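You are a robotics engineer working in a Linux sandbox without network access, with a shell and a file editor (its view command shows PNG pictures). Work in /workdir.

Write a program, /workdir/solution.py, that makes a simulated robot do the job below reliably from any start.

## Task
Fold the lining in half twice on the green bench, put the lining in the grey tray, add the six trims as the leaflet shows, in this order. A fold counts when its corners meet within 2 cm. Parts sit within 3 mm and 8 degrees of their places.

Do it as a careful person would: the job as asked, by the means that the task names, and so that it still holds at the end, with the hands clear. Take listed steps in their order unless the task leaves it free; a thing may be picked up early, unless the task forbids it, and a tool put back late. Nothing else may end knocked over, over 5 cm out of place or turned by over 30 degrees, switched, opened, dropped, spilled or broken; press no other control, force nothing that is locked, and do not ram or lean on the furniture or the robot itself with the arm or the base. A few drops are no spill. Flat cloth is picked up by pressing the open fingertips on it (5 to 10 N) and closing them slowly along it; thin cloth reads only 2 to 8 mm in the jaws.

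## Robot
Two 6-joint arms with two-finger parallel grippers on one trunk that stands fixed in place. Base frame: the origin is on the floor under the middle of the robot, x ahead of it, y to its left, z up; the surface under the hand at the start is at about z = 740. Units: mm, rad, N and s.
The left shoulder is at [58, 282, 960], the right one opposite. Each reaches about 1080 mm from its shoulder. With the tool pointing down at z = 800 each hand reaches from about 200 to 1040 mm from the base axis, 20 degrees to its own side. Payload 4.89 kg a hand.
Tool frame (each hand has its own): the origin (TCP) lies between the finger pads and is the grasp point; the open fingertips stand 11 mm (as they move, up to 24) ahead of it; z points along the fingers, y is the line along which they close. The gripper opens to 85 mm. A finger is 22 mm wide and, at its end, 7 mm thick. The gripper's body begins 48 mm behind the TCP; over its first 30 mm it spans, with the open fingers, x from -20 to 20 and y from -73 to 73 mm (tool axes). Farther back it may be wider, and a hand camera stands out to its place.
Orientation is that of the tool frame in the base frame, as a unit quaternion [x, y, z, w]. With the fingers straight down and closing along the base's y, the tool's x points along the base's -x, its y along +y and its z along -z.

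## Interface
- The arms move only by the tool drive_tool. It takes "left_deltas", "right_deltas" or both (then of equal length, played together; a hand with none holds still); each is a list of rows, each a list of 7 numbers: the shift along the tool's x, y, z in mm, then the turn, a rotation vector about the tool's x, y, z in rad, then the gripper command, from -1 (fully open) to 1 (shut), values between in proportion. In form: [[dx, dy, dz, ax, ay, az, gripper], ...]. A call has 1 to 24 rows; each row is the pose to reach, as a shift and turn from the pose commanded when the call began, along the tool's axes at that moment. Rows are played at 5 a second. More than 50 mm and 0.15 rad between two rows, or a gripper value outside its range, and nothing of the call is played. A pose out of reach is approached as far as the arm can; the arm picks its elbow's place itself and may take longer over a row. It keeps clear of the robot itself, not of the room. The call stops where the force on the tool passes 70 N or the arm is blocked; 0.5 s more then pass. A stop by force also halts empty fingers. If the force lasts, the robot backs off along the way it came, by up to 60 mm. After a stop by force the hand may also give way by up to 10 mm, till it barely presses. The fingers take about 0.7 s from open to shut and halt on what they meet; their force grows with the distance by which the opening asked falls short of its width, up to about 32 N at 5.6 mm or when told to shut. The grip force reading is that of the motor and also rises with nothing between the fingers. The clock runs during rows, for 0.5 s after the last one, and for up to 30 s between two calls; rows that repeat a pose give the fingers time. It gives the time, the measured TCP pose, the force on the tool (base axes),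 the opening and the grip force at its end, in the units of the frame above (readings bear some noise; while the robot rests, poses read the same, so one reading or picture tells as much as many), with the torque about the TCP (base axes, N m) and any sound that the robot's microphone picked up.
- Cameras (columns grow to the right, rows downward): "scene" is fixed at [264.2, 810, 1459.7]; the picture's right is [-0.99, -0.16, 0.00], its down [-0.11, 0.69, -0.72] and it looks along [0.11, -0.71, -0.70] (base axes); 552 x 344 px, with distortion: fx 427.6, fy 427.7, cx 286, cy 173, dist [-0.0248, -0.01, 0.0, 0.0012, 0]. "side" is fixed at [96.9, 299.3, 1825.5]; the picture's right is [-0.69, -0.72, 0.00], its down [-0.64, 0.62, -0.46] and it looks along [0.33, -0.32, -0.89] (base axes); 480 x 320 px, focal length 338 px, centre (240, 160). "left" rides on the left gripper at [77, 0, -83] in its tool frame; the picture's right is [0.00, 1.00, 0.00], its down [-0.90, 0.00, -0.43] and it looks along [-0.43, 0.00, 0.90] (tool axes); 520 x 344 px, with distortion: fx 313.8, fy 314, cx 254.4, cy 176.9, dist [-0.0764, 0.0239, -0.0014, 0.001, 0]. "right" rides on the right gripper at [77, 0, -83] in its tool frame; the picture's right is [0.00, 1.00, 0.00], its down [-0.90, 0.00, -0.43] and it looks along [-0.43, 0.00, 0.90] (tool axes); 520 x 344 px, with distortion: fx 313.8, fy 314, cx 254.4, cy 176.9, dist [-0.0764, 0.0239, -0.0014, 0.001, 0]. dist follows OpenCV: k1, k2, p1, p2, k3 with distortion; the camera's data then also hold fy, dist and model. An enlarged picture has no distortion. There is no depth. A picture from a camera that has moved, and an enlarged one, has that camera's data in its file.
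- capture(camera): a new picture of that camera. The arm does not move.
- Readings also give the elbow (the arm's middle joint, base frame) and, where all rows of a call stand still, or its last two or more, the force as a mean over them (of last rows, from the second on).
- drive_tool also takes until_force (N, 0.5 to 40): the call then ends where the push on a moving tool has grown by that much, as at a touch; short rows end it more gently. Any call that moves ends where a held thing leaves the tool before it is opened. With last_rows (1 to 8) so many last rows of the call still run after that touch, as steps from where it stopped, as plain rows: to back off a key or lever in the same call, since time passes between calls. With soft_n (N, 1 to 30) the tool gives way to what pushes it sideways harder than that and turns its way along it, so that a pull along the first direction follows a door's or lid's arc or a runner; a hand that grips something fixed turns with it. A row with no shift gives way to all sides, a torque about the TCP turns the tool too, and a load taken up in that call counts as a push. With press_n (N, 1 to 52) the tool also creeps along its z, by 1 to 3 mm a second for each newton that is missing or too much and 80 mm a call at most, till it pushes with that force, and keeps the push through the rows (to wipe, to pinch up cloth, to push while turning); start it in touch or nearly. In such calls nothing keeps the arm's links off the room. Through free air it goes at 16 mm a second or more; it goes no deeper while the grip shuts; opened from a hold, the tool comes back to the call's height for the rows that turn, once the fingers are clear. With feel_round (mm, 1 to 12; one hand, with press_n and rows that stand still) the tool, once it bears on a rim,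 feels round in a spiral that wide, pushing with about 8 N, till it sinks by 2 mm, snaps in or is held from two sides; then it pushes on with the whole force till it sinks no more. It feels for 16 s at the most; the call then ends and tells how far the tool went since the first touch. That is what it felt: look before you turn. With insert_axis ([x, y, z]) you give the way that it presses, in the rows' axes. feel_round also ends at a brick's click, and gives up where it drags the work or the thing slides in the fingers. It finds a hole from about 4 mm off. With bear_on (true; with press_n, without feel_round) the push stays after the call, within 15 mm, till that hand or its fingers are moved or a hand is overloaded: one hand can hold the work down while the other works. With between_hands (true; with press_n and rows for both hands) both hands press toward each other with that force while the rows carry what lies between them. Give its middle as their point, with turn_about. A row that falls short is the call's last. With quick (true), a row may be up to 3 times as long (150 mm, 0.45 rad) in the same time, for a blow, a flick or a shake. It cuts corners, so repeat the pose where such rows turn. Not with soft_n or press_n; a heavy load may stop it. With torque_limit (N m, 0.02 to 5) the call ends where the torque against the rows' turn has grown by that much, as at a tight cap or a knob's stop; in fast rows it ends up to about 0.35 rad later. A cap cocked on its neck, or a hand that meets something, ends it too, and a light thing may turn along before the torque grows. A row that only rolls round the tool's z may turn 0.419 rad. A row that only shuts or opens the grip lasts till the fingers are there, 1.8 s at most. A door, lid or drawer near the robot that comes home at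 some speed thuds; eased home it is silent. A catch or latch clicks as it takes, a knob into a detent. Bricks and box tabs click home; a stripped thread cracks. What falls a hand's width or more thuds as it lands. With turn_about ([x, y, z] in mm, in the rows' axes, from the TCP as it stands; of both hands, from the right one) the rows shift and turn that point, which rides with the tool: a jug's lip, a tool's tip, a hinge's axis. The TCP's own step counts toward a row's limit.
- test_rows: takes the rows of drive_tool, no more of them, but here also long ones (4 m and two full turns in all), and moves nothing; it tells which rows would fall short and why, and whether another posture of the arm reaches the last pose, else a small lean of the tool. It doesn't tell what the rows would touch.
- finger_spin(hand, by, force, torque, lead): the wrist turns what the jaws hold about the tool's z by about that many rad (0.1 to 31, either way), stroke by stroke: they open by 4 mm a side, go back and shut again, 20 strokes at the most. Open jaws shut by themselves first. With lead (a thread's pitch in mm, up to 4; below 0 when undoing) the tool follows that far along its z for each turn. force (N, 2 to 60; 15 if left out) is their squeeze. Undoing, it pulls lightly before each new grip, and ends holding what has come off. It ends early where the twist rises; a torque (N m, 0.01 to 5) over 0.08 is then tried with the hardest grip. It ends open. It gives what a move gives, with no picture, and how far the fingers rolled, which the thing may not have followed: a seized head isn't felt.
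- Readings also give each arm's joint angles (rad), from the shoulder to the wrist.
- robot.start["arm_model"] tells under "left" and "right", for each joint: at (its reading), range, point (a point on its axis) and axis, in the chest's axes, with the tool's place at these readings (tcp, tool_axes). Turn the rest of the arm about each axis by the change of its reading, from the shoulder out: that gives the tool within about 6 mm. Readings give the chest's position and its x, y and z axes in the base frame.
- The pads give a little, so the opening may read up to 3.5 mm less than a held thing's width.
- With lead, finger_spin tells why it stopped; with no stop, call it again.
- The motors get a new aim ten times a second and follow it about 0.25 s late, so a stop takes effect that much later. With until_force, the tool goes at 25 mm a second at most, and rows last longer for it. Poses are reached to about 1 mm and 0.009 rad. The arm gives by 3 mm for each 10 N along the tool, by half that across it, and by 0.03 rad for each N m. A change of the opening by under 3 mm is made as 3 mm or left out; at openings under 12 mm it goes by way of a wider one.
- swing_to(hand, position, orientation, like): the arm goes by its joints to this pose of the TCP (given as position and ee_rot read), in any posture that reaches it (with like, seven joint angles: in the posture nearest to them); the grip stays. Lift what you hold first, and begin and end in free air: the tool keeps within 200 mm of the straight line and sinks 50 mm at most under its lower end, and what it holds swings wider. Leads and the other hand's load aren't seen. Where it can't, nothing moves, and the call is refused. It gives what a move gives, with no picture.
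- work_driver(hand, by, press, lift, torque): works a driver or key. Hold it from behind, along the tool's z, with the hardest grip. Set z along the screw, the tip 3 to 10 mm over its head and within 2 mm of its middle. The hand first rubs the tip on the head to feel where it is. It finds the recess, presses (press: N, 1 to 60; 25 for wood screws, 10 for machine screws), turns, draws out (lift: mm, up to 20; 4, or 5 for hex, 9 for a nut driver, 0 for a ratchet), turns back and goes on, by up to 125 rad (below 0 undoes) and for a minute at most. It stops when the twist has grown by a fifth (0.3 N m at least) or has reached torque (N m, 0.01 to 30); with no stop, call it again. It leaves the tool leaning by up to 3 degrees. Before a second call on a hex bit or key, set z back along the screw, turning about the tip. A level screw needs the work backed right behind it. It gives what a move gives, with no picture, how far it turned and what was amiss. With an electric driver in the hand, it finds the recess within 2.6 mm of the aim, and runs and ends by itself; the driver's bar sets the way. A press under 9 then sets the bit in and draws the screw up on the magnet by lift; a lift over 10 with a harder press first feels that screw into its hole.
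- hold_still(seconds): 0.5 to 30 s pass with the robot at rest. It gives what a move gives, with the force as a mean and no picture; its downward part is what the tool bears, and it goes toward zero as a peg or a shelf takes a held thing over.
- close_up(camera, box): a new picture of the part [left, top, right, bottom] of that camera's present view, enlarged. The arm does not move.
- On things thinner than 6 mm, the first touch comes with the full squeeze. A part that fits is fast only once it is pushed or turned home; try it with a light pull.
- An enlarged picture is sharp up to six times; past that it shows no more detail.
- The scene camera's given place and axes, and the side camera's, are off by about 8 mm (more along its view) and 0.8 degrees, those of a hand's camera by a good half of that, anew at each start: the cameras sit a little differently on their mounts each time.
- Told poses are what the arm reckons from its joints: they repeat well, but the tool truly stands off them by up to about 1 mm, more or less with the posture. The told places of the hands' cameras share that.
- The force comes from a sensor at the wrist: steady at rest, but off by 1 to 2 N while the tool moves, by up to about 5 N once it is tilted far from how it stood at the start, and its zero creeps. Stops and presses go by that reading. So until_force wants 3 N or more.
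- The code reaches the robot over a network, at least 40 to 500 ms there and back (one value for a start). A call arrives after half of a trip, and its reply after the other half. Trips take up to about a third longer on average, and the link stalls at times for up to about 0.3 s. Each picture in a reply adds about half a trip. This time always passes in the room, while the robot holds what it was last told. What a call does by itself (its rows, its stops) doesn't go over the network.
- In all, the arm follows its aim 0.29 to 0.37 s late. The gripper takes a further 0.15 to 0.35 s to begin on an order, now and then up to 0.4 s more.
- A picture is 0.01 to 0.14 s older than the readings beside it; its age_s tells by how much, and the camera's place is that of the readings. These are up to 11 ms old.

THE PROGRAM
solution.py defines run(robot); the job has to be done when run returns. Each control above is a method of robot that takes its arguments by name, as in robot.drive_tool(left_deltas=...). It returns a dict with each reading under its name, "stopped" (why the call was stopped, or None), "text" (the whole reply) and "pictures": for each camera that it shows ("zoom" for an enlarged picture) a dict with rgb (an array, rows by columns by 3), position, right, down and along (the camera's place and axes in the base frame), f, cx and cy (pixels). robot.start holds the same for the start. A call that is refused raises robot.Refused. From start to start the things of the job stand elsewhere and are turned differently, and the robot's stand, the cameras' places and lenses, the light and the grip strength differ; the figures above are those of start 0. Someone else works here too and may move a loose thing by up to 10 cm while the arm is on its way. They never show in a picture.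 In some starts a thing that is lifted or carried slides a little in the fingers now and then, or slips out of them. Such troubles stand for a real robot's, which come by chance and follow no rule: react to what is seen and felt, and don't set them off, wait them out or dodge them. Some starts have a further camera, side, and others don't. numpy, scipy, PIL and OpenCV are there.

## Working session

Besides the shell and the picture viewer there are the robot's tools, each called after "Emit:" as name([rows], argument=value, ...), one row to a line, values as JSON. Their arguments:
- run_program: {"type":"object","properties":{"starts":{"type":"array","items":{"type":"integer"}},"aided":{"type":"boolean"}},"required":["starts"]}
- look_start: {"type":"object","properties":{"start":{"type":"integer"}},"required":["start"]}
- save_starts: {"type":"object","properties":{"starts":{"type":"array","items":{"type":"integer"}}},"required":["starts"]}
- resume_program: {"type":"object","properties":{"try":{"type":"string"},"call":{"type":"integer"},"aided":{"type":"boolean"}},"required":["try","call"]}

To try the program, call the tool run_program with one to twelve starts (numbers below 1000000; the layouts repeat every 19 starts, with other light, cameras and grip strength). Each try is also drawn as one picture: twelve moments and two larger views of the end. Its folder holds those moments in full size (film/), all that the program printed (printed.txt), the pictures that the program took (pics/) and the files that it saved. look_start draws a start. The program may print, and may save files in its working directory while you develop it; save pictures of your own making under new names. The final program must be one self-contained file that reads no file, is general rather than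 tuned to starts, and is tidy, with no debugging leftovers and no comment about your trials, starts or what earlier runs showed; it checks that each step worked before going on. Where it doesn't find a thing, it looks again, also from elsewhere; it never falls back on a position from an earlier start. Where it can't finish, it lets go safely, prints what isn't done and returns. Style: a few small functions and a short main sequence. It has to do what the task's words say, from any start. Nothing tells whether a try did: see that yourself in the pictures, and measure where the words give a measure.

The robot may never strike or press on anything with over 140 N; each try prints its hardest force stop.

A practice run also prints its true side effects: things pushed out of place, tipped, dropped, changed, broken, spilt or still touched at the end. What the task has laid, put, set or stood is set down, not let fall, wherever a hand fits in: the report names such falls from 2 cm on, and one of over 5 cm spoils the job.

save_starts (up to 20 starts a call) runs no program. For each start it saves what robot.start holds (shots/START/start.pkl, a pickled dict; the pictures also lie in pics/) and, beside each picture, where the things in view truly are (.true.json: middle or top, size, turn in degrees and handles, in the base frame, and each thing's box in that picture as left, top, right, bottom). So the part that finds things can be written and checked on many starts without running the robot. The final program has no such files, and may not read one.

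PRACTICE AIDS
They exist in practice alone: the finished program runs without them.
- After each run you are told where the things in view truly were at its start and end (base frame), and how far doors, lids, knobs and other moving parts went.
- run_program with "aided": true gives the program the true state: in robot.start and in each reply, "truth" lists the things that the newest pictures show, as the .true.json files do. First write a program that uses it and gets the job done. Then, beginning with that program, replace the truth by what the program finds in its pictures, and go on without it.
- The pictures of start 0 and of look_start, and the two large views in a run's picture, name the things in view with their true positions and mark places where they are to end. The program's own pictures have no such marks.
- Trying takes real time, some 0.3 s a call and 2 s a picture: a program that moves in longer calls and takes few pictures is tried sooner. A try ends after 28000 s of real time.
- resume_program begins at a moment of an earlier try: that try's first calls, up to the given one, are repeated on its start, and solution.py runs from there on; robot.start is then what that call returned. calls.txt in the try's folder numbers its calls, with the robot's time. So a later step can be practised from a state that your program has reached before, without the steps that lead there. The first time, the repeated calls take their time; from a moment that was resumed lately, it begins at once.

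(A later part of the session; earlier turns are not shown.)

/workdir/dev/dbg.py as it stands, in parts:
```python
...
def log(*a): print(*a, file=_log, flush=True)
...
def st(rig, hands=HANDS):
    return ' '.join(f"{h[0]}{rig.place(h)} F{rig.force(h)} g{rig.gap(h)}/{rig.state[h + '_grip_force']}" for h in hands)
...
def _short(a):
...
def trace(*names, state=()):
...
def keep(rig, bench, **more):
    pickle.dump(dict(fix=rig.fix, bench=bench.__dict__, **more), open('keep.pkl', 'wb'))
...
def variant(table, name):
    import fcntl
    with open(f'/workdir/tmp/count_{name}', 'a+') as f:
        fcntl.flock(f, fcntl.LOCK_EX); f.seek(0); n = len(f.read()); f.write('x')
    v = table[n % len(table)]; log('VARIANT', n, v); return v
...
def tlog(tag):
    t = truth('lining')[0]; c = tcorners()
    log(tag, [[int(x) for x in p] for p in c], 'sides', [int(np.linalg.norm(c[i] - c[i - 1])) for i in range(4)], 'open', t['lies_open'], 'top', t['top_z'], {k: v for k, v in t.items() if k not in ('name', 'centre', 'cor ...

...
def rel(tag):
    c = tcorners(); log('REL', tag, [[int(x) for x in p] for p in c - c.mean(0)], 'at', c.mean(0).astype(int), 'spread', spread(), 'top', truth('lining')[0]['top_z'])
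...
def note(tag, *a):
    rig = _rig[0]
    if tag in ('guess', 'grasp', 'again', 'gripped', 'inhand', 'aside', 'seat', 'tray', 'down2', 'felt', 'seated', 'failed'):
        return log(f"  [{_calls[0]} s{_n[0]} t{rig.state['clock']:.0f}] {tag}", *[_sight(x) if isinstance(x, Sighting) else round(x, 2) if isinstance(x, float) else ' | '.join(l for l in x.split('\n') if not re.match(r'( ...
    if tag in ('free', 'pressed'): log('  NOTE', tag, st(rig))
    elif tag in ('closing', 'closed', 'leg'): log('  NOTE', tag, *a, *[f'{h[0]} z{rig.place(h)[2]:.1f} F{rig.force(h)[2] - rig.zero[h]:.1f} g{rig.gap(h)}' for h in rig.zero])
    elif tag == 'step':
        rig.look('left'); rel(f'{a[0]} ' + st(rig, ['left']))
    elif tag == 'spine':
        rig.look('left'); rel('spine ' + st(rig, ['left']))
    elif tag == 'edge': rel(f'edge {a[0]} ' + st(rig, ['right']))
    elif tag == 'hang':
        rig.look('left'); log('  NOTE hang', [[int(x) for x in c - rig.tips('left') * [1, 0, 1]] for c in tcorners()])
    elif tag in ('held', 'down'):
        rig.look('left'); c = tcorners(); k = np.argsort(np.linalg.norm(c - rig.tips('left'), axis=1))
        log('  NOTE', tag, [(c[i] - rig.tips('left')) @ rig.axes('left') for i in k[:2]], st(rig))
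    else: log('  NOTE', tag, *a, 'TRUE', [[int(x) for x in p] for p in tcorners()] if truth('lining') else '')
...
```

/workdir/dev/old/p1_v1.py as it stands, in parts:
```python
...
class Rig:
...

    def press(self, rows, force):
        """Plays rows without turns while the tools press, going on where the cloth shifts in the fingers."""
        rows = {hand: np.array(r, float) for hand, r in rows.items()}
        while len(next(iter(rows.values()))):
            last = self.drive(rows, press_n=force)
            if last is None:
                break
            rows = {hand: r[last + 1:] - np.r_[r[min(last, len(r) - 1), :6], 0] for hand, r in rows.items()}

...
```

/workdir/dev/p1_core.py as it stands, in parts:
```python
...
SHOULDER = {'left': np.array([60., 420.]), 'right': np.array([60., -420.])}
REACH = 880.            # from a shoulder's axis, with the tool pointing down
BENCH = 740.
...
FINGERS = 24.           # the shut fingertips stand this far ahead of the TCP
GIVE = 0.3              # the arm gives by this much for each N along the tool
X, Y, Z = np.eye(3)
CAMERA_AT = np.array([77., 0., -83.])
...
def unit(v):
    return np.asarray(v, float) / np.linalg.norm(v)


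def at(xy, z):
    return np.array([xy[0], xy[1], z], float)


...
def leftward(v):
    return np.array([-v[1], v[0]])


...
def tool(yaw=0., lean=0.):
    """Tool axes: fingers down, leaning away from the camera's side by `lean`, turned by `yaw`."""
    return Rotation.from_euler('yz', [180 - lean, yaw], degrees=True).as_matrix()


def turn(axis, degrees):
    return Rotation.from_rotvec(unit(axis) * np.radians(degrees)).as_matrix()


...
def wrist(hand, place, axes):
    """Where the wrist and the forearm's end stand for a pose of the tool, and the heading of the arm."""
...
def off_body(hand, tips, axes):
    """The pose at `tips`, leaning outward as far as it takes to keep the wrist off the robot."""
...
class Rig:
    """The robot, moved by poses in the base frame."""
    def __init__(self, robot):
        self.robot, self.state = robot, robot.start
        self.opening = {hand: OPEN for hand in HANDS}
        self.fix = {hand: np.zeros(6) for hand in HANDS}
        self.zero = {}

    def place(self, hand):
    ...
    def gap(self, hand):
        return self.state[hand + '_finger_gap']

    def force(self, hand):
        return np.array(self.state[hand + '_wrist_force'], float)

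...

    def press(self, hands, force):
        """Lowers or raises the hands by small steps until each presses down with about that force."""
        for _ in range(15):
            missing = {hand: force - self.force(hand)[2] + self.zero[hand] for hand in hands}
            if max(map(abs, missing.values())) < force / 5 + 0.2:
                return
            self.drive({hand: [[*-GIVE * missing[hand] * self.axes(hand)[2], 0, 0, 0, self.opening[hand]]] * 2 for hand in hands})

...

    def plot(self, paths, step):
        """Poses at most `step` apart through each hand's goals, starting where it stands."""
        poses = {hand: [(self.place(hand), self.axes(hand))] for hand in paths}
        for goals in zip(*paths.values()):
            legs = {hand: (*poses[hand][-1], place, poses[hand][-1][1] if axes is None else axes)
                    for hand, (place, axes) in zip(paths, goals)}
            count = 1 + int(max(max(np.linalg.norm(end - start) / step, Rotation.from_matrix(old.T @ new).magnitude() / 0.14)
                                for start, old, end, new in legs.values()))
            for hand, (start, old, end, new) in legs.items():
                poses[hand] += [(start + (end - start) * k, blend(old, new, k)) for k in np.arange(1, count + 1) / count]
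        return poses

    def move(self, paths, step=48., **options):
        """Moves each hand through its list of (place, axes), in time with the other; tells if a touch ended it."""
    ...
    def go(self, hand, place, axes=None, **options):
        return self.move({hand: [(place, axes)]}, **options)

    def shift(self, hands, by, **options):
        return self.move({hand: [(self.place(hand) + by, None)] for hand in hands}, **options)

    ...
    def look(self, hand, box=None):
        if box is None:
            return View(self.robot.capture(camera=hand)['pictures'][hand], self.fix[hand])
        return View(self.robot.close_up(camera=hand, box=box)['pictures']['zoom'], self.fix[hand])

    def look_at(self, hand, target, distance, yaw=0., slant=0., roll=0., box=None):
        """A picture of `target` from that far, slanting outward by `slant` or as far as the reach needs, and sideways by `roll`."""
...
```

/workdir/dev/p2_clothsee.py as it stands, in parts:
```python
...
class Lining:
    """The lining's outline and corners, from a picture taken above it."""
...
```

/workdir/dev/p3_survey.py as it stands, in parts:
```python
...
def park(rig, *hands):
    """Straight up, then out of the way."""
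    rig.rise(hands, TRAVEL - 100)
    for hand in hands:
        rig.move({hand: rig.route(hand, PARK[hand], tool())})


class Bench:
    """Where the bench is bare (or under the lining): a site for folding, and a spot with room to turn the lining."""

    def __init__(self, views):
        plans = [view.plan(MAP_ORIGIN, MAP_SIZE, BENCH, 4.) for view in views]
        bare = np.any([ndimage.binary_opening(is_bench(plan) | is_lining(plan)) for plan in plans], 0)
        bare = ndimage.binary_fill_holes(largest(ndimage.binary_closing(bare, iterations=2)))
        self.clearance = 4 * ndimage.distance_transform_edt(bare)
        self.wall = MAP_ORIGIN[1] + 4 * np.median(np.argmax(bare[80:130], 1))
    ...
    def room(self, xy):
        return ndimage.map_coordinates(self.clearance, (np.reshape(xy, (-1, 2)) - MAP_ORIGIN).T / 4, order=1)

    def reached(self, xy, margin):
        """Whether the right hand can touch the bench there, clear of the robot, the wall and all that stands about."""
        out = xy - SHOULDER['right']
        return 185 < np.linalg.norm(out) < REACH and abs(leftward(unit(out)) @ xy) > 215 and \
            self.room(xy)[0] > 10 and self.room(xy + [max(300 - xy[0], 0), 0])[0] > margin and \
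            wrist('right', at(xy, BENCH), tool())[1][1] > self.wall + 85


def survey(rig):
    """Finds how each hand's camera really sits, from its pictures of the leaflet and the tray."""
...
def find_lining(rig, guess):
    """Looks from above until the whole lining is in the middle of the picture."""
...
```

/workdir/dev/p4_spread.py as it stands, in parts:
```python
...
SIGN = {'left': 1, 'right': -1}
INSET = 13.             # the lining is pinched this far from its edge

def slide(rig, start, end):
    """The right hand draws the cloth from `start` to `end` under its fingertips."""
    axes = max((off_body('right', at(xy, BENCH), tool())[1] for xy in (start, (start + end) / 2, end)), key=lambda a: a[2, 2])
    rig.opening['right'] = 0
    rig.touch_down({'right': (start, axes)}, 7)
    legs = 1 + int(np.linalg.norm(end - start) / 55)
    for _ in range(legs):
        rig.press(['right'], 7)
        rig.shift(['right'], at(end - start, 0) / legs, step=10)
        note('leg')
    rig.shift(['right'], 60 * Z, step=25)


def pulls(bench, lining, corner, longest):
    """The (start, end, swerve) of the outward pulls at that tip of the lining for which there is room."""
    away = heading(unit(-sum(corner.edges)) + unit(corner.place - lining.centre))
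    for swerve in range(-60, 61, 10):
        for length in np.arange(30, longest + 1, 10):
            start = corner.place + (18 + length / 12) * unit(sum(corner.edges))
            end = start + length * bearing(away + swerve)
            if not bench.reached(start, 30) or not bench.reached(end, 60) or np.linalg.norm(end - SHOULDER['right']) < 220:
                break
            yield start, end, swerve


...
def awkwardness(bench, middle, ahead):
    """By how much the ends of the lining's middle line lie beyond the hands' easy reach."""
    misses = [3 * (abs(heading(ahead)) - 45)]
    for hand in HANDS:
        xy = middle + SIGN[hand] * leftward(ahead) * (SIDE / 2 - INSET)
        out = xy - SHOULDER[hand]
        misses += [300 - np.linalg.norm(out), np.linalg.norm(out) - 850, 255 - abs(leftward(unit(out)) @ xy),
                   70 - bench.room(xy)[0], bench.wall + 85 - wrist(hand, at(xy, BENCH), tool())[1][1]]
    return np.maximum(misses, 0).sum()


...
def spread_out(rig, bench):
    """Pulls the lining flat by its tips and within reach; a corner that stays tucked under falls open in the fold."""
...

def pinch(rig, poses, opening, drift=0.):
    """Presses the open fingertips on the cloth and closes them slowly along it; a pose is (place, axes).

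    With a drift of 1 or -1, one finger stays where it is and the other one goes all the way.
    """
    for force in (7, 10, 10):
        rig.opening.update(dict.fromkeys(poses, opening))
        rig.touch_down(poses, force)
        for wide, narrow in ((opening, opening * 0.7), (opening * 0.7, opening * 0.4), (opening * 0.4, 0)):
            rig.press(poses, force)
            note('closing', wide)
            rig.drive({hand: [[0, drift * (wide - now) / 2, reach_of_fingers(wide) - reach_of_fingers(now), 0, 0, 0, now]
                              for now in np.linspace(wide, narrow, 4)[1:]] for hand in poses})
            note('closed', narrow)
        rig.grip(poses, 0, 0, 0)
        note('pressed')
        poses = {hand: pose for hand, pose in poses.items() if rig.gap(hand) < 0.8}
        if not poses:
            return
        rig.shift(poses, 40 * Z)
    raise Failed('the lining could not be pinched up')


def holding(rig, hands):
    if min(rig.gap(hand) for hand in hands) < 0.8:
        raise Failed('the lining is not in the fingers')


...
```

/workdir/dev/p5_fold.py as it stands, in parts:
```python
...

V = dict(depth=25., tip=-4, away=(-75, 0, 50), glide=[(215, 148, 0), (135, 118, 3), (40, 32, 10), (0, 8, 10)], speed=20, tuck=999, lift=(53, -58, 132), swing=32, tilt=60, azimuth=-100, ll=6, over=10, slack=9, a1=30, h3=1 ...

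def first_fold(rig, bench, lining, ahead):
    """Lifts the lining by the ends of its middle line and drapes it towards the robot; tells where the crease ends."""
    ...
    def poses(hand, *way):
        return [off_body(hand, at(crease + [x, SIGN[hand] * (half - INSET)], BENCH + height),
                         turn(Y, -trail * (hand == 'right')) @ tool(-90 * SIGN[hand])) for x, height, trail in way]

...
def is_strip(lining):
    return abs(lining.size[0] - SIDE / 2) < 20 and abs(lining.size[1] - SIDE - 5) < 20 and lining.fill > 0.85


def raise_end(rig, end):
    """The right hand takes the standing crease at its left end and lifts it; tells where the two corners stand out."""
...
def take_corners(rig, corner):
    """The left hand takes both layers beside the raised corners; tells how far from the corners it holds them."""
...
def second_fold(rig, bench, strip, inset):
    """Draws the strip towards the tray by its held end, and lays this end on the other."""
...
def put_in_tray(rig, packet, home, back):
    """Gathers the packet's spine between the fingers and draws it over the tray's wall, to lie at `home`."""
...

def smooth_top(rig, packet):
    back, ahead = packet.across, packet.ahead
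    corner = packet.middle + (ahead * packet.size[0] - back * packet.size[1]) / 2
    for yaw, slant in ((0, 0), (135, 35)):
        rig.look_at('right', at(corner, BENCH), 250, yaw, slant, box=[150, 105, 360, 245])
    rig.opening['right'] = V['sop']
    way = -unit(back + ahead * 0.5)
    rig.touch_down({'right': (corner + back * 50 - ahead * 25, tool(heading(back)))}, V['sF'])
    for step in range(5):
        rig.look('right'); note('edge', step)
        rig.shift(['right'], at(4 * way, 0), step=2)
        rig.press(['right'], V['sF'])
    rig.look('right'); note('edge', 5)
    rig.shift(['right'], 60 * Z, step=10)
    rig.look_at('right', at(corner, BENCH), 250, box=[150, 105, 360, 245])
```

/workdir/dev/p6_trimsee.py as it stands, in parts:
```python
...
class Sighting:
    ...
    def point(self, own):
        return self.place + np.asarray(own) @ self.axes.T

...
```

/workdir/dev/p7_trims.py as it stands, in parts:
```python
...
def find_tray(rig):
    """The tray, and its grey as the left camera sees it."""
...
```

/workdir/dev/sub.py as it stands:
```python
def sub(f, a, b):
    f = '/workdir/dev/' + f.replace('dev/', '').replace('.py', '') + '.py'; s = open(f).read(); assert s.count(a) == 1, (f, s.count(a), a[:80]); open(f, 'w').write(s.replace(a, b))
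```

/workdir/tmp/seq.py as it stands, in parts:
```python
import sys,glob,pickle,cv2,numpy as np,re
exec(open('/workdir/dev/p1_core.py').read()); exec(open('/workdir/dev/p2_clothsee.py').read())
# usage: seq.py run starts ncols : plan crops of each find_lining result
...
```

```bash
cd /workdir
grep -n "GIVE\|reach_of_fingers\|rig.press\|touch_down" dev/p7_trims.py; cat > tmp/ed.py <<'EOF'
from sub import sub
import re
s=open('dev/p1_core.py').read(); old=open('dev/old/p1_v1.py').read()
a=s.index('    def press(self, hands, force):'); b=s.index('    def plot(')
s=s[:a]+old[old.index('    def press(self, rows, force):'):old.index('    def plot(')]+s[b:]
s=s.replace("GIVE = 0.3              # the arm gives by this much for each N along the tool\n","").replace("        self.zero = {}\n","")
open('dev/p1_core.py','w').write(s)
s=open('dev/p4_spread.py').read(); old=open('dev/old/p4_v1.py').read()
s=s[:s.index('def pinch(')]+old[old.index('def pinch('):old.index('def holding(')]+s[s.index('def holding('):]
s=s[:s.index('def slide(')]+'''def slide(rig, start, end):
    """The right hand draws the cloth from `start` to `end` under its fingertips."""
    place, axes = stroking(start)
    rig.opening['right'] = 0
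    rig.move({'right': [(place + height * Z, axes) for height in (160, 40)]})
    rig.go('right', place + 4 * Z, axes, step=10)
    rig.press({'right': [[0] * 7] * 8}, 7)
    sunk = rig.place('right')[2] - place[2]
    path = [stroking(start + (end - start) * k) for k in np.linspace(0, 1, 2 + int(np.linalg.norm(end - start) / 9))[1:]]
    rig.move({'right': [(place + sunk * Z, axes) for place, axes in path]}, press_n=7)
    note('leg')
    rig.shift(['right'], 60 * Z, step=25)


'''+s[s.index('def pulls('):]
open('dev/p4_spread.py','w').write(s)
sub('p3_survey','''class Bench:''','''def stroking(xy):
    """The right hand's pose with its shut fingertips on the bench; near the shoulder it leans, as upright it chatters."""
    lean = np.interp(np.linalg.norm(xy - SHOULDER['right']), [430, 530], [25, 0])
    place, axes = off_body('right', at(xy, BENCH), turn(Y, lean) @ tool())
    return place + [-0.4 * lean, 0, 11 * abs(axes[2, 0])], axes


class Bench:''')
sub('p3_survey','''        out = xy - SHOULDER['right']
        return 185 < np.linalg.norm(out) < REACH and abs(leftward(unit(out)) @ xy) > 215 and \\
            self.room(xy)[0] > 10 and self.room(xy + [max(300 - xy[0], 0), 0])[0] > margin and \\
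            wrist('right', at(xy, BENCH), tool())[1][1] > self.wall + 85''','''        out, (centre, forearm, _) = xy - SHOULDER['right'], wrist('right', *stroking(xy))
        return 185 < np.linalg.norm(out) < REACH and abs(leftward(unit(out)) @ xy) > 215 and \\
            self.room(xy)[0] > 10 and self.room(centre[:2])[0] > margin and forearm[1] > self.wall + 85''')
sub('p4_spread',"misses += [300 - np.linalg.norm(out),","misses += [300 - np.linalg.norm(out), (460 - np.linalg.norm(out)) / 4,")
s=open('dev/p5_fold.py').read()
s=s[:s.index('\n\ndef smooth_top')]
s=s.replace("at(crease + [x, SIGN[hand] * (half - INSET)], BENCH + height)","at(crease + [x, SIGN[hand] * (half - INSET) + V['veer'] * x / 215], BENCH + height)").replace("V = dict(","V = dict(veer=0, ")
open('dev/p5_fold.py','w').write(s)
sub('dbg',"""    elif tag in ('closing', 'closed', 'leg'): log('  NOTE', tag, *a, *[f'{h[0]} z{rig.place(h)[2]:.1f} F{rig.force(h)[2] - rig.zero[h]:.1f} g{rig.gap(h)}' for h in rig.zero])""","""    elif tag == 'leg': log('  NOTE', tag, st(rig, ['right']))""")
EOF
PYTHONPATH=dev python3 tmp/ed.py; sed -n '/^def pinch/,/^def holding/p' dev/p4_spread.py
cat > dev/e52.py <<'EOF'
trace('find_lining', 'first_fold', 'raise_end', 'take_corners', 'second_fold', 'put_in_tray', 'survey', 'put_down', 'opening_pull', 'towing_pull', 'open_tuck', 'unfold', state=('pinch', 'slide'))
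def run(robot):
    V.update(variant([dict(veer=veer, azimuth=az, over=6) for veer in (0, 40) for az in (-100, -75)], 'e52'))
    rig = Rig(robot); bench = survey(rig); keep(rig, bench); log('site', bench.site, 'spot', bench.spot, 'wall', bench.wall)
    try:
        tray = find_tray(rig); park(rig, 'left')
        lining, ahead = spread_out(rig, bench); tlog('RESULT flat')
        end = first_fold(rig, bench, lining, ahead)
        strip = find_lining(rig, end + [60, -140]); tlog('RESULT strip ' + str(is_strip(strip)) + str(strip.size))
        if not is_strip(strip): return
        middle = second_fold(rig, bench, strip, take_corners(rig, raise_end(rig, end)))
        packet = find_lining(rig, middle); park(rig, 'right'); rel('RESULT packet ' + _short(packet).split('[\'')[0]); tlog('RESULT packet')
        home = tray.point([-60, 0, 0])[:2]
        put_in_tray(rig, packet, home, tray.axes[:2, 1])
        packet = Lining(rig.look_at('left', at(home + [50, 0], BENCH), 350), 750); rel('RESULT tray ' + _short(packet).split('[\'')[0]); tlog('RESULT tray')
    except Failed as e:
        log('RESULT FAILED', e, st(rig)); rig.look('left'); rig.look('right')
    except Exception as e:
        import traceback; log('RESULT CRASH', traceback.format_exc()[-300:]); return
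_slide = slide
def slide(rig, *a):
    if rig.state['clock'] > 400: raise RuntimeError('time')
    return _slide(rig, *a)
EOF
dev/mk e52
```

```text
16:    back = reach_of_fingers(opening) - seen[:, 2]
123:            yield 40 * crosswise + 30 * bool(lean) + abs(lean), tips - axes[:, 2] * reach_of_fingers(width), axes, width
def pinch(rig, poses, opening, drift=0.):
    """Presses the open fingertips on the cloth and closes them slowly along it; a pose is (place, axes).

    With a drift of 1 or -1, one finger stays where it is and the other one goes all the way.
    """
    openings = [opening] * 8 + [*np.linspace(opening, 0, int(opening / 4) + 2)[1:], 0, 0, 0]
    for force in (7, 10, 10):
        rig.opening.update(dict.fromkeys(poses, opening))
        for heights, step in (((200, 30) if force == 7 else (30,), 48), ((3,), 8)):
            rig.move({hand: [by_tips(at(xy, BENCH + h), axes) for h in heights] for hand, (xy, axes) in poses.items()}, step=step)
        rig.press({hand: [[0, drift * (opening - now) / 2, 0, 0, 0, 0, now] for now in openings] for hand in poses}, force)
        rig.grip(poses, 0, 0)
        note('pressed')
        poses = {hand: pose for hand, pose in poses.items() if rig.gap(hand) < 0.8}
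        if not poses:
            return
        rig.shift(poses, 25 * Z)
    raise Failed('the lining could not be pinched up')


def holding(rig, hands):
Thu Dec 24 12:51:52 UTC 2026
checked 1485 lines DUPLICATES {'slide'}
```

Emit:
run_program(starts=[475,476,477,478,479,480,481,482,483,484,485,486], aided=true)

```text
start 475: the program ran to its end; ended at 451 s after 242 calls; force stops 0; side effects: none; picture: runs/064_start475/film.png
truly, at the start (base frame, mm): lining middle [407.0, -355.0, 753.0], its own corners [[380.0, -401.0, 741.0], [317.0, -346.0, 741.0], [361.0, -203.0, 741.0], [522.0, -417.0, 741.0]], 38% lying open; green bench top [620.0, 125.0, 740.0], turned 90.0 degrees; grey tray top [360.0, 170.0, 746.0], turned -90.0 degrees; small webbing roll middle [540.0, 433.0, 761.0], turned -9.0 degrees; small thread cone middle [466.0, 446.0, 788.0], turned -84.0 degrees; zip tape roll middle [418.0, 368.0, 764.0], turned -84.0 degrees; wound bobbin middle [406.0, 421.0, 755.0], turned 35.0 degrees; wound bobbin middle [357.0, 361.0, 755.0], turned -50.0 degrees; strap buckle middle [247.0, 392.0, 755.0], turned 75.0 degrees; tray leaflet middle [690.0, -10.0, 873.0], turned -90.0 degrees; roll of pouch cloth middle [854.0, -400.0, 782.0], turned -180.0 degrees; trims board middle [400.0, 401.0, 747.0], turned -84.0 degrees; grey tray middle [420.0, 170.0, 774.0], turned -90.0 degrees
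truly, at the end (base frame, mm): lining middle [364.0, 172.0, 749.0], its own corners [[438.0, 119.0, 747.0], [441.0, 82.0, 749.0], [439.0, 81.0, 748.0], [440.0, 121.0, 747.0]], 28% lying open; green bench top [620.0, 125.0, 740.0], turned 90.0 degrees; grey tray top [360.0, 170.0, 746.0], turned -90.0 degrees; small webbing roll middle [540.0, 433.0, 761.0], turned -9.0 degrees; small thread cone middle [466.0, 446.0, 788.0], turned -84.0 degrees; zip tape roll middle [418.0, 368.0, 764.0], turned -84.0 degrees; wound bobbin middle [406.0, 421.0, 755.0], turned 35.0 degrees; wound bobbin middle [357.0, 361.0, 755.0], turned -50.0 degrees; strap buckle middle [247.0, 392.0, 755.0], turned 75.0 degrees; grey tray middle [420.0, 170.0, 774.0], turned -90.0 degrees; trims board middle [400.0, 401.0, 747.0], turned -84.0 degrees; tray leaflet middle [690.0, -10.0, 873.0], turned -90.0 degrees

start 476: the program ran to its end; ended at 327 s after 155 calls; force stops 0; side effects: lining is still touched; picture: runs/064_start476/film.png
truly, at the start (base frame, mm): lining middle [535.0, -412.0, 753.0], its own corners [[492.0, -449.0, 741.0], [447.0, -378.0, 741.0], [543.0, -260.0, 741.0], [618.0, -510.0, 741.0]], 39% lying open; green bench top [670.0, 75.0, 740.0], turned 90.0 degrees; grey tray top [410.0, 120.0, 746.0], turned -90.0 degrees; small webbing roll middle [586.0, 300.0, 761.0], turned -94.0 degrees; small thread cone middle [585.0, 474.0, 759.0], turned 177.0 degrees; zip tape roll middle [476.0, 308.0, 764.0], turned -94.0 degrees; wound bobbin middle [457.0, 366.0, 755.0], turned 154.0 degrees; wound bobbin middle [401.0, 367.0, 755.0], turned 131.0 degrees; strap buckle middle [313.0, 346.0, 757.0], turned -23.0 degrees; grey tray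 middle [470.0, 120.0, 774.0], turned -90.0 degrees; tray leaflet middle [740.0, -60.0, 873.0], turned -90.0 degrees; trims board middle [464.0, 344.0, 747.0], turned -94.0 degrees
truly, at the end (base frame, mm): lining middle [442.0, -236.0, 765.0], its own corners [[507.0, -380.0, 742.0], [446.0, -94.0, 741.0], [447.0, -92.0, 744.0], [511.0, -381.0, 743.0]], 37% lying open; green bench top [670.0, 75.0, 740.0], turned 90.0 degrees; grey tray top [413.0, 112.0, 746.0], turned -91.0 degrees; small webbing roll middle [586.0, 300.0, 761.0], turned -94.0 degrees; small thread cone middle [585.0, 474.0, 759.0], turned 177.0 degrees; zip tape roll middle [476.0, 308.0, 764.0], turned -94.0 degrees; wound bobbin middle [457.0, 366.0, 755.0], turned 154.0 degrees; wound bobbin middle [401.0, 367.0, 755.0], turned 131.0 degrees; strap buckle middle [313.0, 346.0, 757.0], turned -23.0 degrees; grey tray middle [473.0, 112.0, 774.0], turned -91.0 degrees; tray leaflet middle [740.0, -60.0, 873.0], turned -90.0 degrees; trims board middle [464.0, 344.0, 747.0], turned -94.0 degrees

start 477: the program ran to its end; ended at 433 s after 222 calls; force stops 0; side effects: none; picture: runs/064_start477/film.png
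truly, at the start (base frame, mm): lining middle [426.0, -448.0, 758.0], its own corners [[394.0, -480.0, 741.0], [342.0, -437.0, 755.0], [368.0, -394.0, 745.0], [524.0, -515.0, 741.0]], 27% lying open; green bench top [620.0, 125.0, 740.0], turned 90.0 degrees; grey tray top [360.0, 170.0, 746.0], turned -90.0 degrees; small webbing roll middle [582.0, 346.0, 760.0], turned -114.0 degrees; small thread cone middle [529.0, 421.0, 788.0], turned 93.0 degrees; zip tape roll middle [418.0, 372.0, 764.0], turned -18.0 degrees; wound bobbin middle [312.0, 428.0, 755.0], turned -132.0 degrees; wound bobbin middle [407.0, 433.0, 755.0], turned 87.0 degrees; strap buckle middle [295.0, 350.0, 759.0], turned 19.0 degrees; tray leaflet middle [690.0, -10.0, 873.0], turned -90.0 degrees; trims board middle [415.0, 390.0, 747.0], turned -90.0 degrees; grey tray middle [420.0, 170.0, 774.0], turned -90.0 degrees
truly, at the end (base frame, mm): lining middle [362.0, 168.0, 751.0], its own corners [[433.0, 94.0, 747.0], [414.0, 98.0, 750.0], [423.0, 70.0, 747.0], [439.0, 98.0, 748.0]], 26% lying open; green bench top [620.0, 125.0, 740.0], turned 90.0 degrees; grey tray top [360.0, 170.0, 746.0], turned -90.0 degrees; small webbing roll middle [582.0, 346.0, 760.0], turned -114.0 degrees; small thread cone middle [529.0, 421.0, 788.0], turned 93.0 degrees; zip tape roll middle [418.0, 372.0, 764.0], turned -18.0 degrees; wound bobbin middle [312.0, 428.0, 755.0], turned -132.0 degrees; wound bobbin middle [407.0, 433.0, 755.0], turned 87.0 degrees; strap buckle middle [295.0, 350.0, 759.0], turned 19.0 degrees; grey tray middle [420.0, 170.0, 774.0], turned -90.0 degrees; trims board middle [415.0, 390.0, 747.0], turned -90.0 degrees; tray leaflet middle [716.0, -1.0, 873.0], turned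 -84.0 degrees

start 478: the program ran to its end; ended at 554 s after 278 calls; force stops 0; side effects: none; picture: runs/064_start478/film.png
truly, at the start (base frame, mm): lining middle [524.0, -470.0, 755.0], its own corners [[509.0, -512.0, 741.0], [434.0, -485.0, 744.0], [473.0, -320.0, 741.0], [630.0, -528.0, 741.0]], 36% lying open; green bench top [720.0, 25.0, 740.0], turned 90.0 degrees; grey tray top [460.0, 70.0, 746.0], turned -90.0 degrees; small webbing roll middle [608.0, 373.0, 760.0], turned -4.0 degrees; small thread cone middle [434.0, 339.0, 788.0], turned 68.0 degrees; zip tape roll middle [547.0, 258.0, 764.0], turned -88.0 degrees; wound bobbin middle [497.0, 314.0, 755.0], turned 154.0 degrees; wound bobbin middle [479.0, 265.0, 755.0], turned -88.0 degrees; strap buckle middle [361.0, 263.0, 753.0], turned -165.0 degrees; tray leaflet middle [790.0, -110.0, 873.0], turned -90.0 degrees; trims board middle [531.0, 292.0, 747.0], turned -88.0 degrees; grey tray middle [520.0, 70.0, 774.0], turned -90.0 degrees
truly, at the end (base frame, mm): lining middle [461.0, 68.0, 749.0], its own corners [[540.0, -7.0, 747.0], [539.0, -9.0, 747.0], [528.0, -10.0, 748.0], [525.0, -8.0, 747.0]], 26% lying open; green bench top [720.0, 25.0, 740.0], turned 90.0 degrees; grey tray top [460.0, 70.0, 746.0], turned -90.0 degrees; small webbing roll middle [608.0, 373.0, 760.0], turned -4.0 degrees; small thread cone middle [434.0, 339.0, 788.0], turned 68.0 degrees; zip tape roll middle [547.0, 258.0, 764.0], turned -88.0 degrees; wound bobbin middle [497.0, 314.0, 755.0], turned 154.0 degrees; wound bobbin middle [479.0, 265.0, 755.0], turned -88.0 degrees; strap buckle middle [361.0, 263.0, 753.0], turned -165.0 degrees; grey tray middle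 [520.0, 70.0, 774.0], turned -90.0 degrees; trims board middle [531.0, 292.0, 747.0], turned -88.0 degrees; tray leaflet middle [790.0, -110.0, 873.0], turned -90.0 degrees

start 479: the program ran to its end; ended at 440 s after 219 calls; force stops 1, the hardest at 70 N; side effects: none; picture: runs/064_start479/film.png
truly, at the start (base frame, mm): lining middle [366.0, -433.0, 759.0], its own corners [[320.0, -468.0, 741.0], [298.0, -389.0, 747.0], [323.0, -369.0, 760.0], [451.0, -514.0, 741.0]], 27% lying open; green bench top [620.0, 125.0, 740.0], turned 90.0 degrees; grey tray top [360.0, 170.0, 746.0], turned -90.0 degrees; small webbing roll middle [543.0, 357.0, 761.0], turned 56.0 degrees; small thread cone middle [482.0, 448.0, 788.0], turned -81.0 degrees; zip tape roll middle [435.0, 351.0, 764.0], turned 38.0 degrees; wound bobbin middle [394.0, 424.0, 755.0], turned -47.0 degrees; wound bobbin middle [351.0, 334.0, 755.0], turned 75.0 degrees; strap buckle middle [274.0, 421.0, 759.0], turned -33.0 degrees; tray leaflet middle [691.0, -38.0, 873.0], turned -90.0 degrees; trims board middle [396.0, 383.0, 747.0], turned -91.0 degrees; grey tray middle [420.0, 170.0, 774.0], turned -90.0 degrees
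truly, at the end (base frame, mm): lining middle [360.0, 178.0, 749.0], its own corners [[432.0, 104.0, 747.0], [433.0, 107.0, 750.0], [426.0, 95.0, 749.0], [435.0, 104.0, 748.0]], 26% lying open; green bench top [620.0, 125.0, 740.0], turned 90.0 degrees; grey tray top [360.0, 170.0, 746.0], turned -90.0 degrees; small webbing roll middle [543.0, 357.0, 761.0], turned 56.0 degrees; small thread cone middle [482.0, 448.0, 788.0], turned -81.0 degrees; zip tape roll middle [435.0, 351.0, 764.0], turned 38.0 degrees; wound bobbin middle [394.0, 424.0, 755.0], turned -47.0 degrees; wound bobbin middle [351.0, 334.0, 755.0], turned 75.0 degrees; strap buckle middle [274.0, 421.0, 759.0], turned -33.0 degrees; grey tray middle [420.0, 170.0, 774.0], turned -90.0 degrees; trims board middle [396.0, 383.0, 747.0], turned -91.0 degrees; tray leaflet middle [691.0, -38.0, 873.0], turned -90.0 degrees

start 480: the program ran to its end; ended at 387 s after 201 calls; force stops 0; side effects: none; picture: runs/064_start480/film.png
truly, at the start (base frame, mm): lining middle [456.0, -364.0, 753.0], its own corners [[418.0, -397.0, 741.0], [369.0, -333.0, 741.0], [444.0, -219.0, 741.0], [556.0, -455.0, 741.0]], 38% lying open; green bench top [620.0, 125.0, 740.0], turned 90.0 degrees; grey tray top [360.0, 170.0, 746.0], turned -90.0 degrees; small webbing roll middle [545.0, 360.0, 761.0], turned -87.0 degrees; small thread cone middle [517.0, 528.0, 759.0], turned -20.0 degrees; zip tape roll middle [421.0, 362.0, 764.0], turned 98.0 degrees; wound bobbin middle [363.0, 426.0, 755.0], turned -87.0 degrees; wound bobbin middle [336.0, 363.0, 755.0], turned 163.0 degrees; strap buckle middle [274.0, 382.0, 758.0], turned 118.0 degrees; tray leaflet middle [690.0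, -10.0, 873.0], turned -90.0 degrees; grey tray middle [420.0, 170.0, 774.0], turned -90.0 degrees; roll of pouch cloth middle [854.0, -400.0, 782.0], turned -180.0 degrees; trims board middle [418.0, 389.0, 747.0], turned -87.0 degrees
truly, at the end (base frame, mm): lining middle [362.0, 171.0, 749.0], its own corners [[441.0, 97.0, 748.0], [438.0, 94.0, 748.0], [431.0, 94.0, 748.0], [428.0, 96.0, 747.0]], 26% lying open; green bench top [620.0, 125.0, 740.0], turned 90.0 degrees; grey tray top [360.0, 170.0, 746.0], turned -90.0 degrees; small webbing roll middle [545.0, 360.0, 761.0], turned -87.0 degrees; small thread cone middle [517.0, 528.0, 759.0], turned -20.0 degrees; zip tape roll middle [421.0, 362.0, 764.0], turned 98.0 degrees; wound bobbin middle [363.0, 426.0, 755.0], turned -87.0 degrees; wound bobbin middle [336.0, 363.0, 755.0], turned 163.0 degrees; strap buckle middle [274.0, 382.0, 758.0], turned 118.0 degrees; grey tray middle [420.0, 170.0, 774.0], turned -90.0 degrees; trims board middle [418.0, 389.0, 747.0], turned -87.0 degrees; tray leaflet middle [690.0, -10.0, 873.0], turned -90.0 degrees

start 481: the program ran to its end; ended at 347 s after 167 calls; force stops 0; side effects: trims zip is still touched; lining is still touched; picture: runs/064_start481/film.png
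truly, at the start (base frame, mm): lining middle [458.0, -534.0, 754.0], its own corners [[429.0, -572.0, 741.0], [367.0, -522.0, 742.0], [404.0, -438.0, 749.0], [570.0, -592.0, 741.0]], 33% lying open; green bench top [620.0, 25.0, 740.0], turned 90.0 degrees; grey tray top [360.0, 70.0, 746.0], turned -90.0 degrees; small webbing roll middle [564.0, 312.0, 761.0], turned 98.0 degrees; small thread cone middle [442.0, 431.0, 759.0], turned -173.0 degrees; zip tape roll middle [418.0, 240.0, 764.0], turned -80.0 degrees; wound bobbin middle [317.0, 251.0, 755.0], turned -170.0 degrees; wound bobbin middle [321.0, 328.0, 755.0], turned 23.0 degrees; strap buckle middle [245.0, 306.0, 752.0], turned -90.0 degrees; grey tray middle [420.0, 70.0, 774.0], turned -90.0 degrees; roll of pouch cloth middle [854.0, -500.0, 782.0], turned -180.0 degrees; tray leaflet middle [690.0, -110.0, 873.0], turned -90.0 degrees; trims board middle [415.0, 290.0, 747.0], turned -90.0 degrees; roll of pouch cloth middle [969.0, -510.0, 790.0], turned -180.0 degrees
truly, at the end (base frame, mm): lining middle [443.0, -283.0, 766.0], its own corners [[506.0, -427.0, 741.0], [492.0, -117.0, 765.0], [502.0, -117.0, 776.0], [511.0, -430.0, 743.0]], 37% lying open; green bench top [620.0, 25.0, 740.0], turned 90.0 degrees; grey tray top [360.0, 70.0, 746.0], turned -90.0 degrees; small webbing roll middle [564.0, 312.0, 761.0], turned 98.0 degrees; small thread cone middle [442.0, 431.0, 759.0], turned -173.0 degrees; zip tape roll middle [421.0, 236.0, 765.0], turned -81.0 degrees; wound bobbin middle [317.0, 251.0, 755.0], turned -170.0 degrees; wound bobbin middle [322.0, 328.0, 755.0], turned 23.0 degrees; strap buckle middle [245.0, 306.0, 751.0], turned -90.0 degrees; tray leaflet middle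 [690.0, -110.0, 873.0], turned -90.0 degrees; grey tray middle [420.0, 70.0, 774.0], turned -90.0 degrees; trims board middle [415.0, 290.0, 747.0], turned -90.0 degrees

start 482: the program ran to its end; ended at 534 s after 246 calls; force stops 1, the hardest at 70 N; side effects: none; picture: runs/064_start482/film.png
truly, at the start (base frame, mm): lining middle [359.0, -552.0, 758.0], its own corners [[320.0, -564.0, 741.0], [282.0, -499.0, 750.0], [344.0, -476.0, 791.0], [409.0, -660.0, 741.0]], 29% lying open; green bench top [620.0, 25.0, 740.0], turned 90.0 degrees; grey tray top [360.0, 70.0, 746.0], turned -90.0 degrees; small webbing roll middle [563.0, 351.0, 761.0], turned -111.0 degrees; small thread cone middle [469.0, 333.0, 788.0], turned -87.0 degrees; zip tape roll middle [418.0, 257.0, 764.0], turned -87.0 degrees; wound bobbin middle [400.0, 317.0, 755.0], turned -38.0 degrees; wound bobbin middle [349.0, 264.0, 755.0], turned -87.0 degrees; strap buckle middle [271.0, 353.0, 755.0], turned 64.0 degrees; grey tray middle [420.0, 70.0, 774.0], turned -90.0 degrees; tray leaflet middle [690.0, -110.0, 873.0], turned -90.0 degrees; trims board middle [401.0, 291.0, 747.0], turned -87.0 degrees; roll of pouch cloth middle [854.0, -500.0, 782.0], turned -180.0 degrees
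truly, at the end (base frame, mm): lining middle [363.0, 71.0, 749.0], its own corners [[436.0, -4.0, 747.0], [438.0, 5.0, 750.0], [430.0, -12.0, 748.0], [439.0, -1.0, 748.0]], 25% lying open; green bench top [620.0, 25.0, 740.0], turned 90.0 degrees; grey tray top [360.0, 70.0, 746.0], turned -90.0 degrees; small webbing roll middle [563.0, 351.0, 761.0], turned -111.0 degrees; small thread cone middle [469.0, 333.0, 788.0], turned -87.0 degrees; zip tape roll middle [418.0, 257.0, 764.0], turned -87.0 degrees; wound bobbin middle [400.0, 317.0, 755.0], turned -38.0 degrees; wound bobbin middle [349.0, 264.0, 755.0], turned -87.0 degrees; strap buckle middle [271.0, 353.0, 755.0], turned 64.0 degrees; grey tray middle [420.0, 70.0, 774.0], turned -90.0 degrees; trims board middle [401.0, 291.0, 747.0], turned -87.0 degrees; tray leaflet middle [690.0, -110.0, 873.0], turned -90.0 degrees

start 483: the program ran to its end; ended at 375 s after 199 calls; force stops 0; side effects: none; picture: runs/064_start483/film.png
truly, at the start (base frame, mm): lining middle [442.0, -526.0, 756.0], its own corners [[397.0, -546.0, 741.0], [368.0, -474.0, 748.0], [443.0, -446.0, 747.0], [493.0, -634.0, 741.0]], 32% lying open; green bench top [670.0, 75.0, 740.0], turned 90.0 degrees; grey tray top [410.0, 120.0, 746.0], turned -90.0 degrees; small webbing roll middle [634.0, 401.0, 759.0], turned -174.0 degrees; small thread cone middle [489.0, 402.0, 788.0], turned -18.0 degrees; zip tape roll middle [480.0, 305.0, 764.0], turned -90.0 degrees; wound bobbin middle [418.0, 344.0, 755.0], turned 171.0 degrees; wound bobbin middle [373.0, 383.0, 755.0], turned -103.0 degrees; strap buckle middle [565.0, 313.0, 755.0], turned 3.0 degrees; tray leaflet middle [740.0, -60.0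, 873.0], turned -90.0 degrees; grey tray middle [470.0, 120.0, 774.0], turned -90.0 degrees; trims board middle [465.0, 340.0, 747.0], turned -90.0 degrees
truly, at the end (base frame, mm): lining middle [438.0, -226.0, 742.0], its own corners [[506.0, -379.0, 741.0], [487.0, -64.0, 741.0], [526.0, -72.0, 741.0], [508.0, -385.0, 741.0]], 52% lying open; green bench top [670.0, 75.0, 740.0], turned 90.0 degrees; grey tray top [410.0, 120.0, 746.0], turned -90.0 degrees; small webbing roll middle [634.0, 401.0, 759.0], turned -174.0 degrees; small thread cone middle [489.0, 402.0, 788.0], turned -18.0 degrees; zip tape roll middle [480.0, 305.0, 764.0], turned -90.0 degrees; wound bobbin middle [418.0, 344.0, 755.0], turned 171.0 degrees; wound bobbin middle [373.0, 383.0, 755.0], turned -103.0 degrees; strap buckle middle [565.0, 313.0, 755.0], turned 3.0 degrees; trims board middle [465.0, 340.0, 747.0], turned -90.0 degrees; tray leaflet middle [740.0, -60.0, 873.0], turned -90.0 degrees; grey tray middle [470.0, 120.0, 774.0], turned -90.0 degrees

start 484: the program ran to its end; ended at 391 s after 215 calls; force stops 0; side effects: none; picture: runs/064_start484/film.png
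truly, at the start (base frame, mm): lining middle [388.0, -389.0, 755.0], its own corners [[360.0, -418.0, 741.0], [299.0, -371.0, 745.0], [355.0, -286.0, 741.0], [481.0, -476.0, 741.0]], 32% lying open; green bench top [620.0, 175.0, 740.0], turned 90.0 degrees; grey tray top [360.0, 220.0, 746.0], turned -90.0 degrees; small webbing roll middle [570.0, 451.0, 761.0], turned 163.0 degrees; small thread cone middle [461.0, 476.0, 788.0], turned -113.0 degrees; zip tape roll middle [417.0, 391.0, 764.0], turned -4.0 degrees; wound bobbin middle [399.0, 465.0, 755.0], turned 105.0 degrees; wound bobbin middle [362.0, 415.0, 755.0], turned -90.0 degrees; strap buckle middle [279.0, 424.0, 759.0], turned 163.0 degrees; tray leaflet middle [690.0, 40.0, 873.0], turned -90.0 degrees; grey tray middle [420.0, 220.0, 774.0], turned -90.0 degrees; trims board middle [415.0, 440.0, 747.0], turned -90.0 degrees; roll of pouch cloth middle [854.0, -350.0, 782.0], turned -180.0 degrees
truly, at the end (base frame, mm): lining middle [391.0, 0.0, 747.0], its own corners [[475.0, -59.0, 742.0], [470.0, -24.0, 766.0], [475.0, -66.0, 742.0], [480.0, -41.0, 744.0]], 24% lying open; green bench top [620.0, 175.0, 740.0], turned 90.0 degrees; grey tray top [357.0, 185.0, 746.0], turned -85.0 degrees; small webbing roll middle [570.0, 451.0, 761.0], turned 163.0 degrees; small thread cone middle [461.0, 476.0, 788.0], turned -113.0 degrees; zip tape roll middle [417.0, 391.0, 764.0], turned -4.0 degrees; wound bobbin middle [399.0, 465.0, 755.0], turned 105.0 degrees; wound bobbin middle [362.0, 415.0, 755.0], turned -90.0 degrees; strap buckle middle [279.0, 424.0, 759.0], turned 163.0 degrees; grey tray middle [416.0, 191.0, 774.0], turned -85.0 degrees; trims board middle [415.0, 440.0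, 747.0], turned -90.0 degrees; tray leaflet middle [692.0, 40.0, 873.0], turned -90.0 degrees

start 485: the program ran to its end; ended at 390 s after 217 calls; force stops 0; side effects: none; picture: runs/064_start485/film.png
truly, at the start (base frame, mm): lining middle [487.0, -411.0, 754.0], its own corners [[447.0, -431.0, 741.0], [411.0, -368.0, 745.0], [550.0, -257.0, 741.0], [549.0, -514.0, 741.0]], 37% lying open; green bench top [670.0, 75.0, 740.0], turned 90.0 degrees; grey tray top [410.0, 120.0, 746.0], turned -90.0 degrees; small webbing roll middle [603.0, 414.0, 760.0], turned 78.0 degrees; small thread cone middle [338.0, 397.0, 788.0], turned 24.0 degrees; zip tape roll middle [472.0, 302.0, 764.0], turned -90.0 degrees; wound bobbin middle [466.0, 378.0, 755.0], turned 28.0 degrees; wound bobbin middle [405.0, 376.0, 755.0], turned 53.0 degrees; strap buckle middle [303.0, 286.0, 755.0], turned 1.0 degrees; grey tray middle [470.0, 120.0, 774.0], turned -90.0 degrees; tray leaflet middle [740.0, -60.0, 873.0], turned -90.0 degrees; trims board middle [457.0, 337.0, 747.0], turned -90.0 degrees
truly, at the end (base frame, mm): lining middle [409.0, 119.0, 749.0], its own corners [[480.0, 36.0, 754.0], [479.0, 37.0, 749.0], [476.0, 39.0, 748.0], [472.0, 42.0, 747.0]], 26% lying open; green bench top [670.0, 75.0, 740.0], turned 90.0 degrees; grey tray top [410.0, 120.0, 746.0], turned -90.0 degrees; small webbing roll middle [603.0, 414.0, 760.0], turned 78.0 degrees; small thread cone middle [338.0, 397.0, 788.0], turned 24.0 degrees; zip tape roll middle [472.0, 302.0, 764.0], turned -90.0 degrees; wound bobbin middle [466.0, 378.0, 755.0], turned 28.0 degrees; wound bobbin middle [405.0, 376.0, 755.0], turned 53.0 degrees; strap buckle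 middle [303.0, 286.0, 755.0], turned 1.0 degrees; grey tray middle [470.0, 120.0, 774.0], turned -90.0 degrees; trims board middle [457.0, 337.0, 747.0], turned -90.0 degrees; tray leaflet middle [740.0, -60.0, 873.0], turned -90.0 degrees

start 486: the program ran to its end; ended at 639 s after 313 calls; force stops 2, the hardest at 70 N; side effects: none; picture: runs/064_start486/film.png
truly, at the start (base frame, mm): lining middle [388.0, -415.0, 755.0], its own corners [[344.0, -440.0, 741.0], [321.0, -399.0, 762.0], [378.0, -278.0, 741.0], [446.0, -497.0, 742.0]], 33% lying open; green bench top [620.0, 125.0, 740.0], turned 90.0 degrees; grey tray top [360.0, 170.0, 746.0], turned -90.0 degrees; small webbing roll middle [564.0, 363.0, 761.0], turned -71.0 degrees; small thread cone middle [534.0, 444.0, 788.0], turned 84.0 degrees; zip tape roll middle [414.0, 367.0, 764.0], turned -91.0 degrees; wound bobbin middle [392.0, 429.0, 755.0], turned -50.0 degrees; wound bobbin middle [346.0, 378.0, 755.0], turned -91.0 degrees; strap buckle middle [249.0, 362.0, 755.0], turned 133.0 degrees; tray leaflet middle [690.0, -10.0, 873.0], turned -90.0 degrees; grey tray middle [420.0, 170.0, 774.0], turned -90.0 degrees; trims board middle [400.0, 402.0, 747.0], turned -91.0 degrees; roll of pouch cloth middle [854.0, -400.0, 782.0], turned -180.0 degrees
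truly, at the end (base frame, mm): lining middle [304.0, -362.0, 739.0], its own corners [[219.0, -519.0, 741.0], [199.0, -381.0, 638.0], [318.0, -151.0, 741.0], [509.0, -403.0, 742.0]], 75% lying open; green bench top [620.0, 125.0, 740.0], turned 90.0 degrees; grey tray top [360.0, 170.0, 746.0], turned -90.0 degrees; small webbing roll middle [564.0, 363.0, 761.0], turned -71.0 degrees; small thread cone middle [534.0, 444.0, 788.0], turned 84.0 degrees; zip tape roll middle [414.0, 367.0, 764.0], turned -91.0 degrees; wound bobbin middle [392.0, 429.0, 755.0], turned -50.0 degrees; wound bobbin middle [346.0, 378.0, 755.0], turned -91.0 degrees; strap buckle middle [249.0, 362.0, 755.0], turned 133.0 degrees; trims board middle [400.0, 402.0, 747.0], turned -91.0 degrees; grey tray middle [420.0, 170.0, 774.0], turned -90.0 degrees
```

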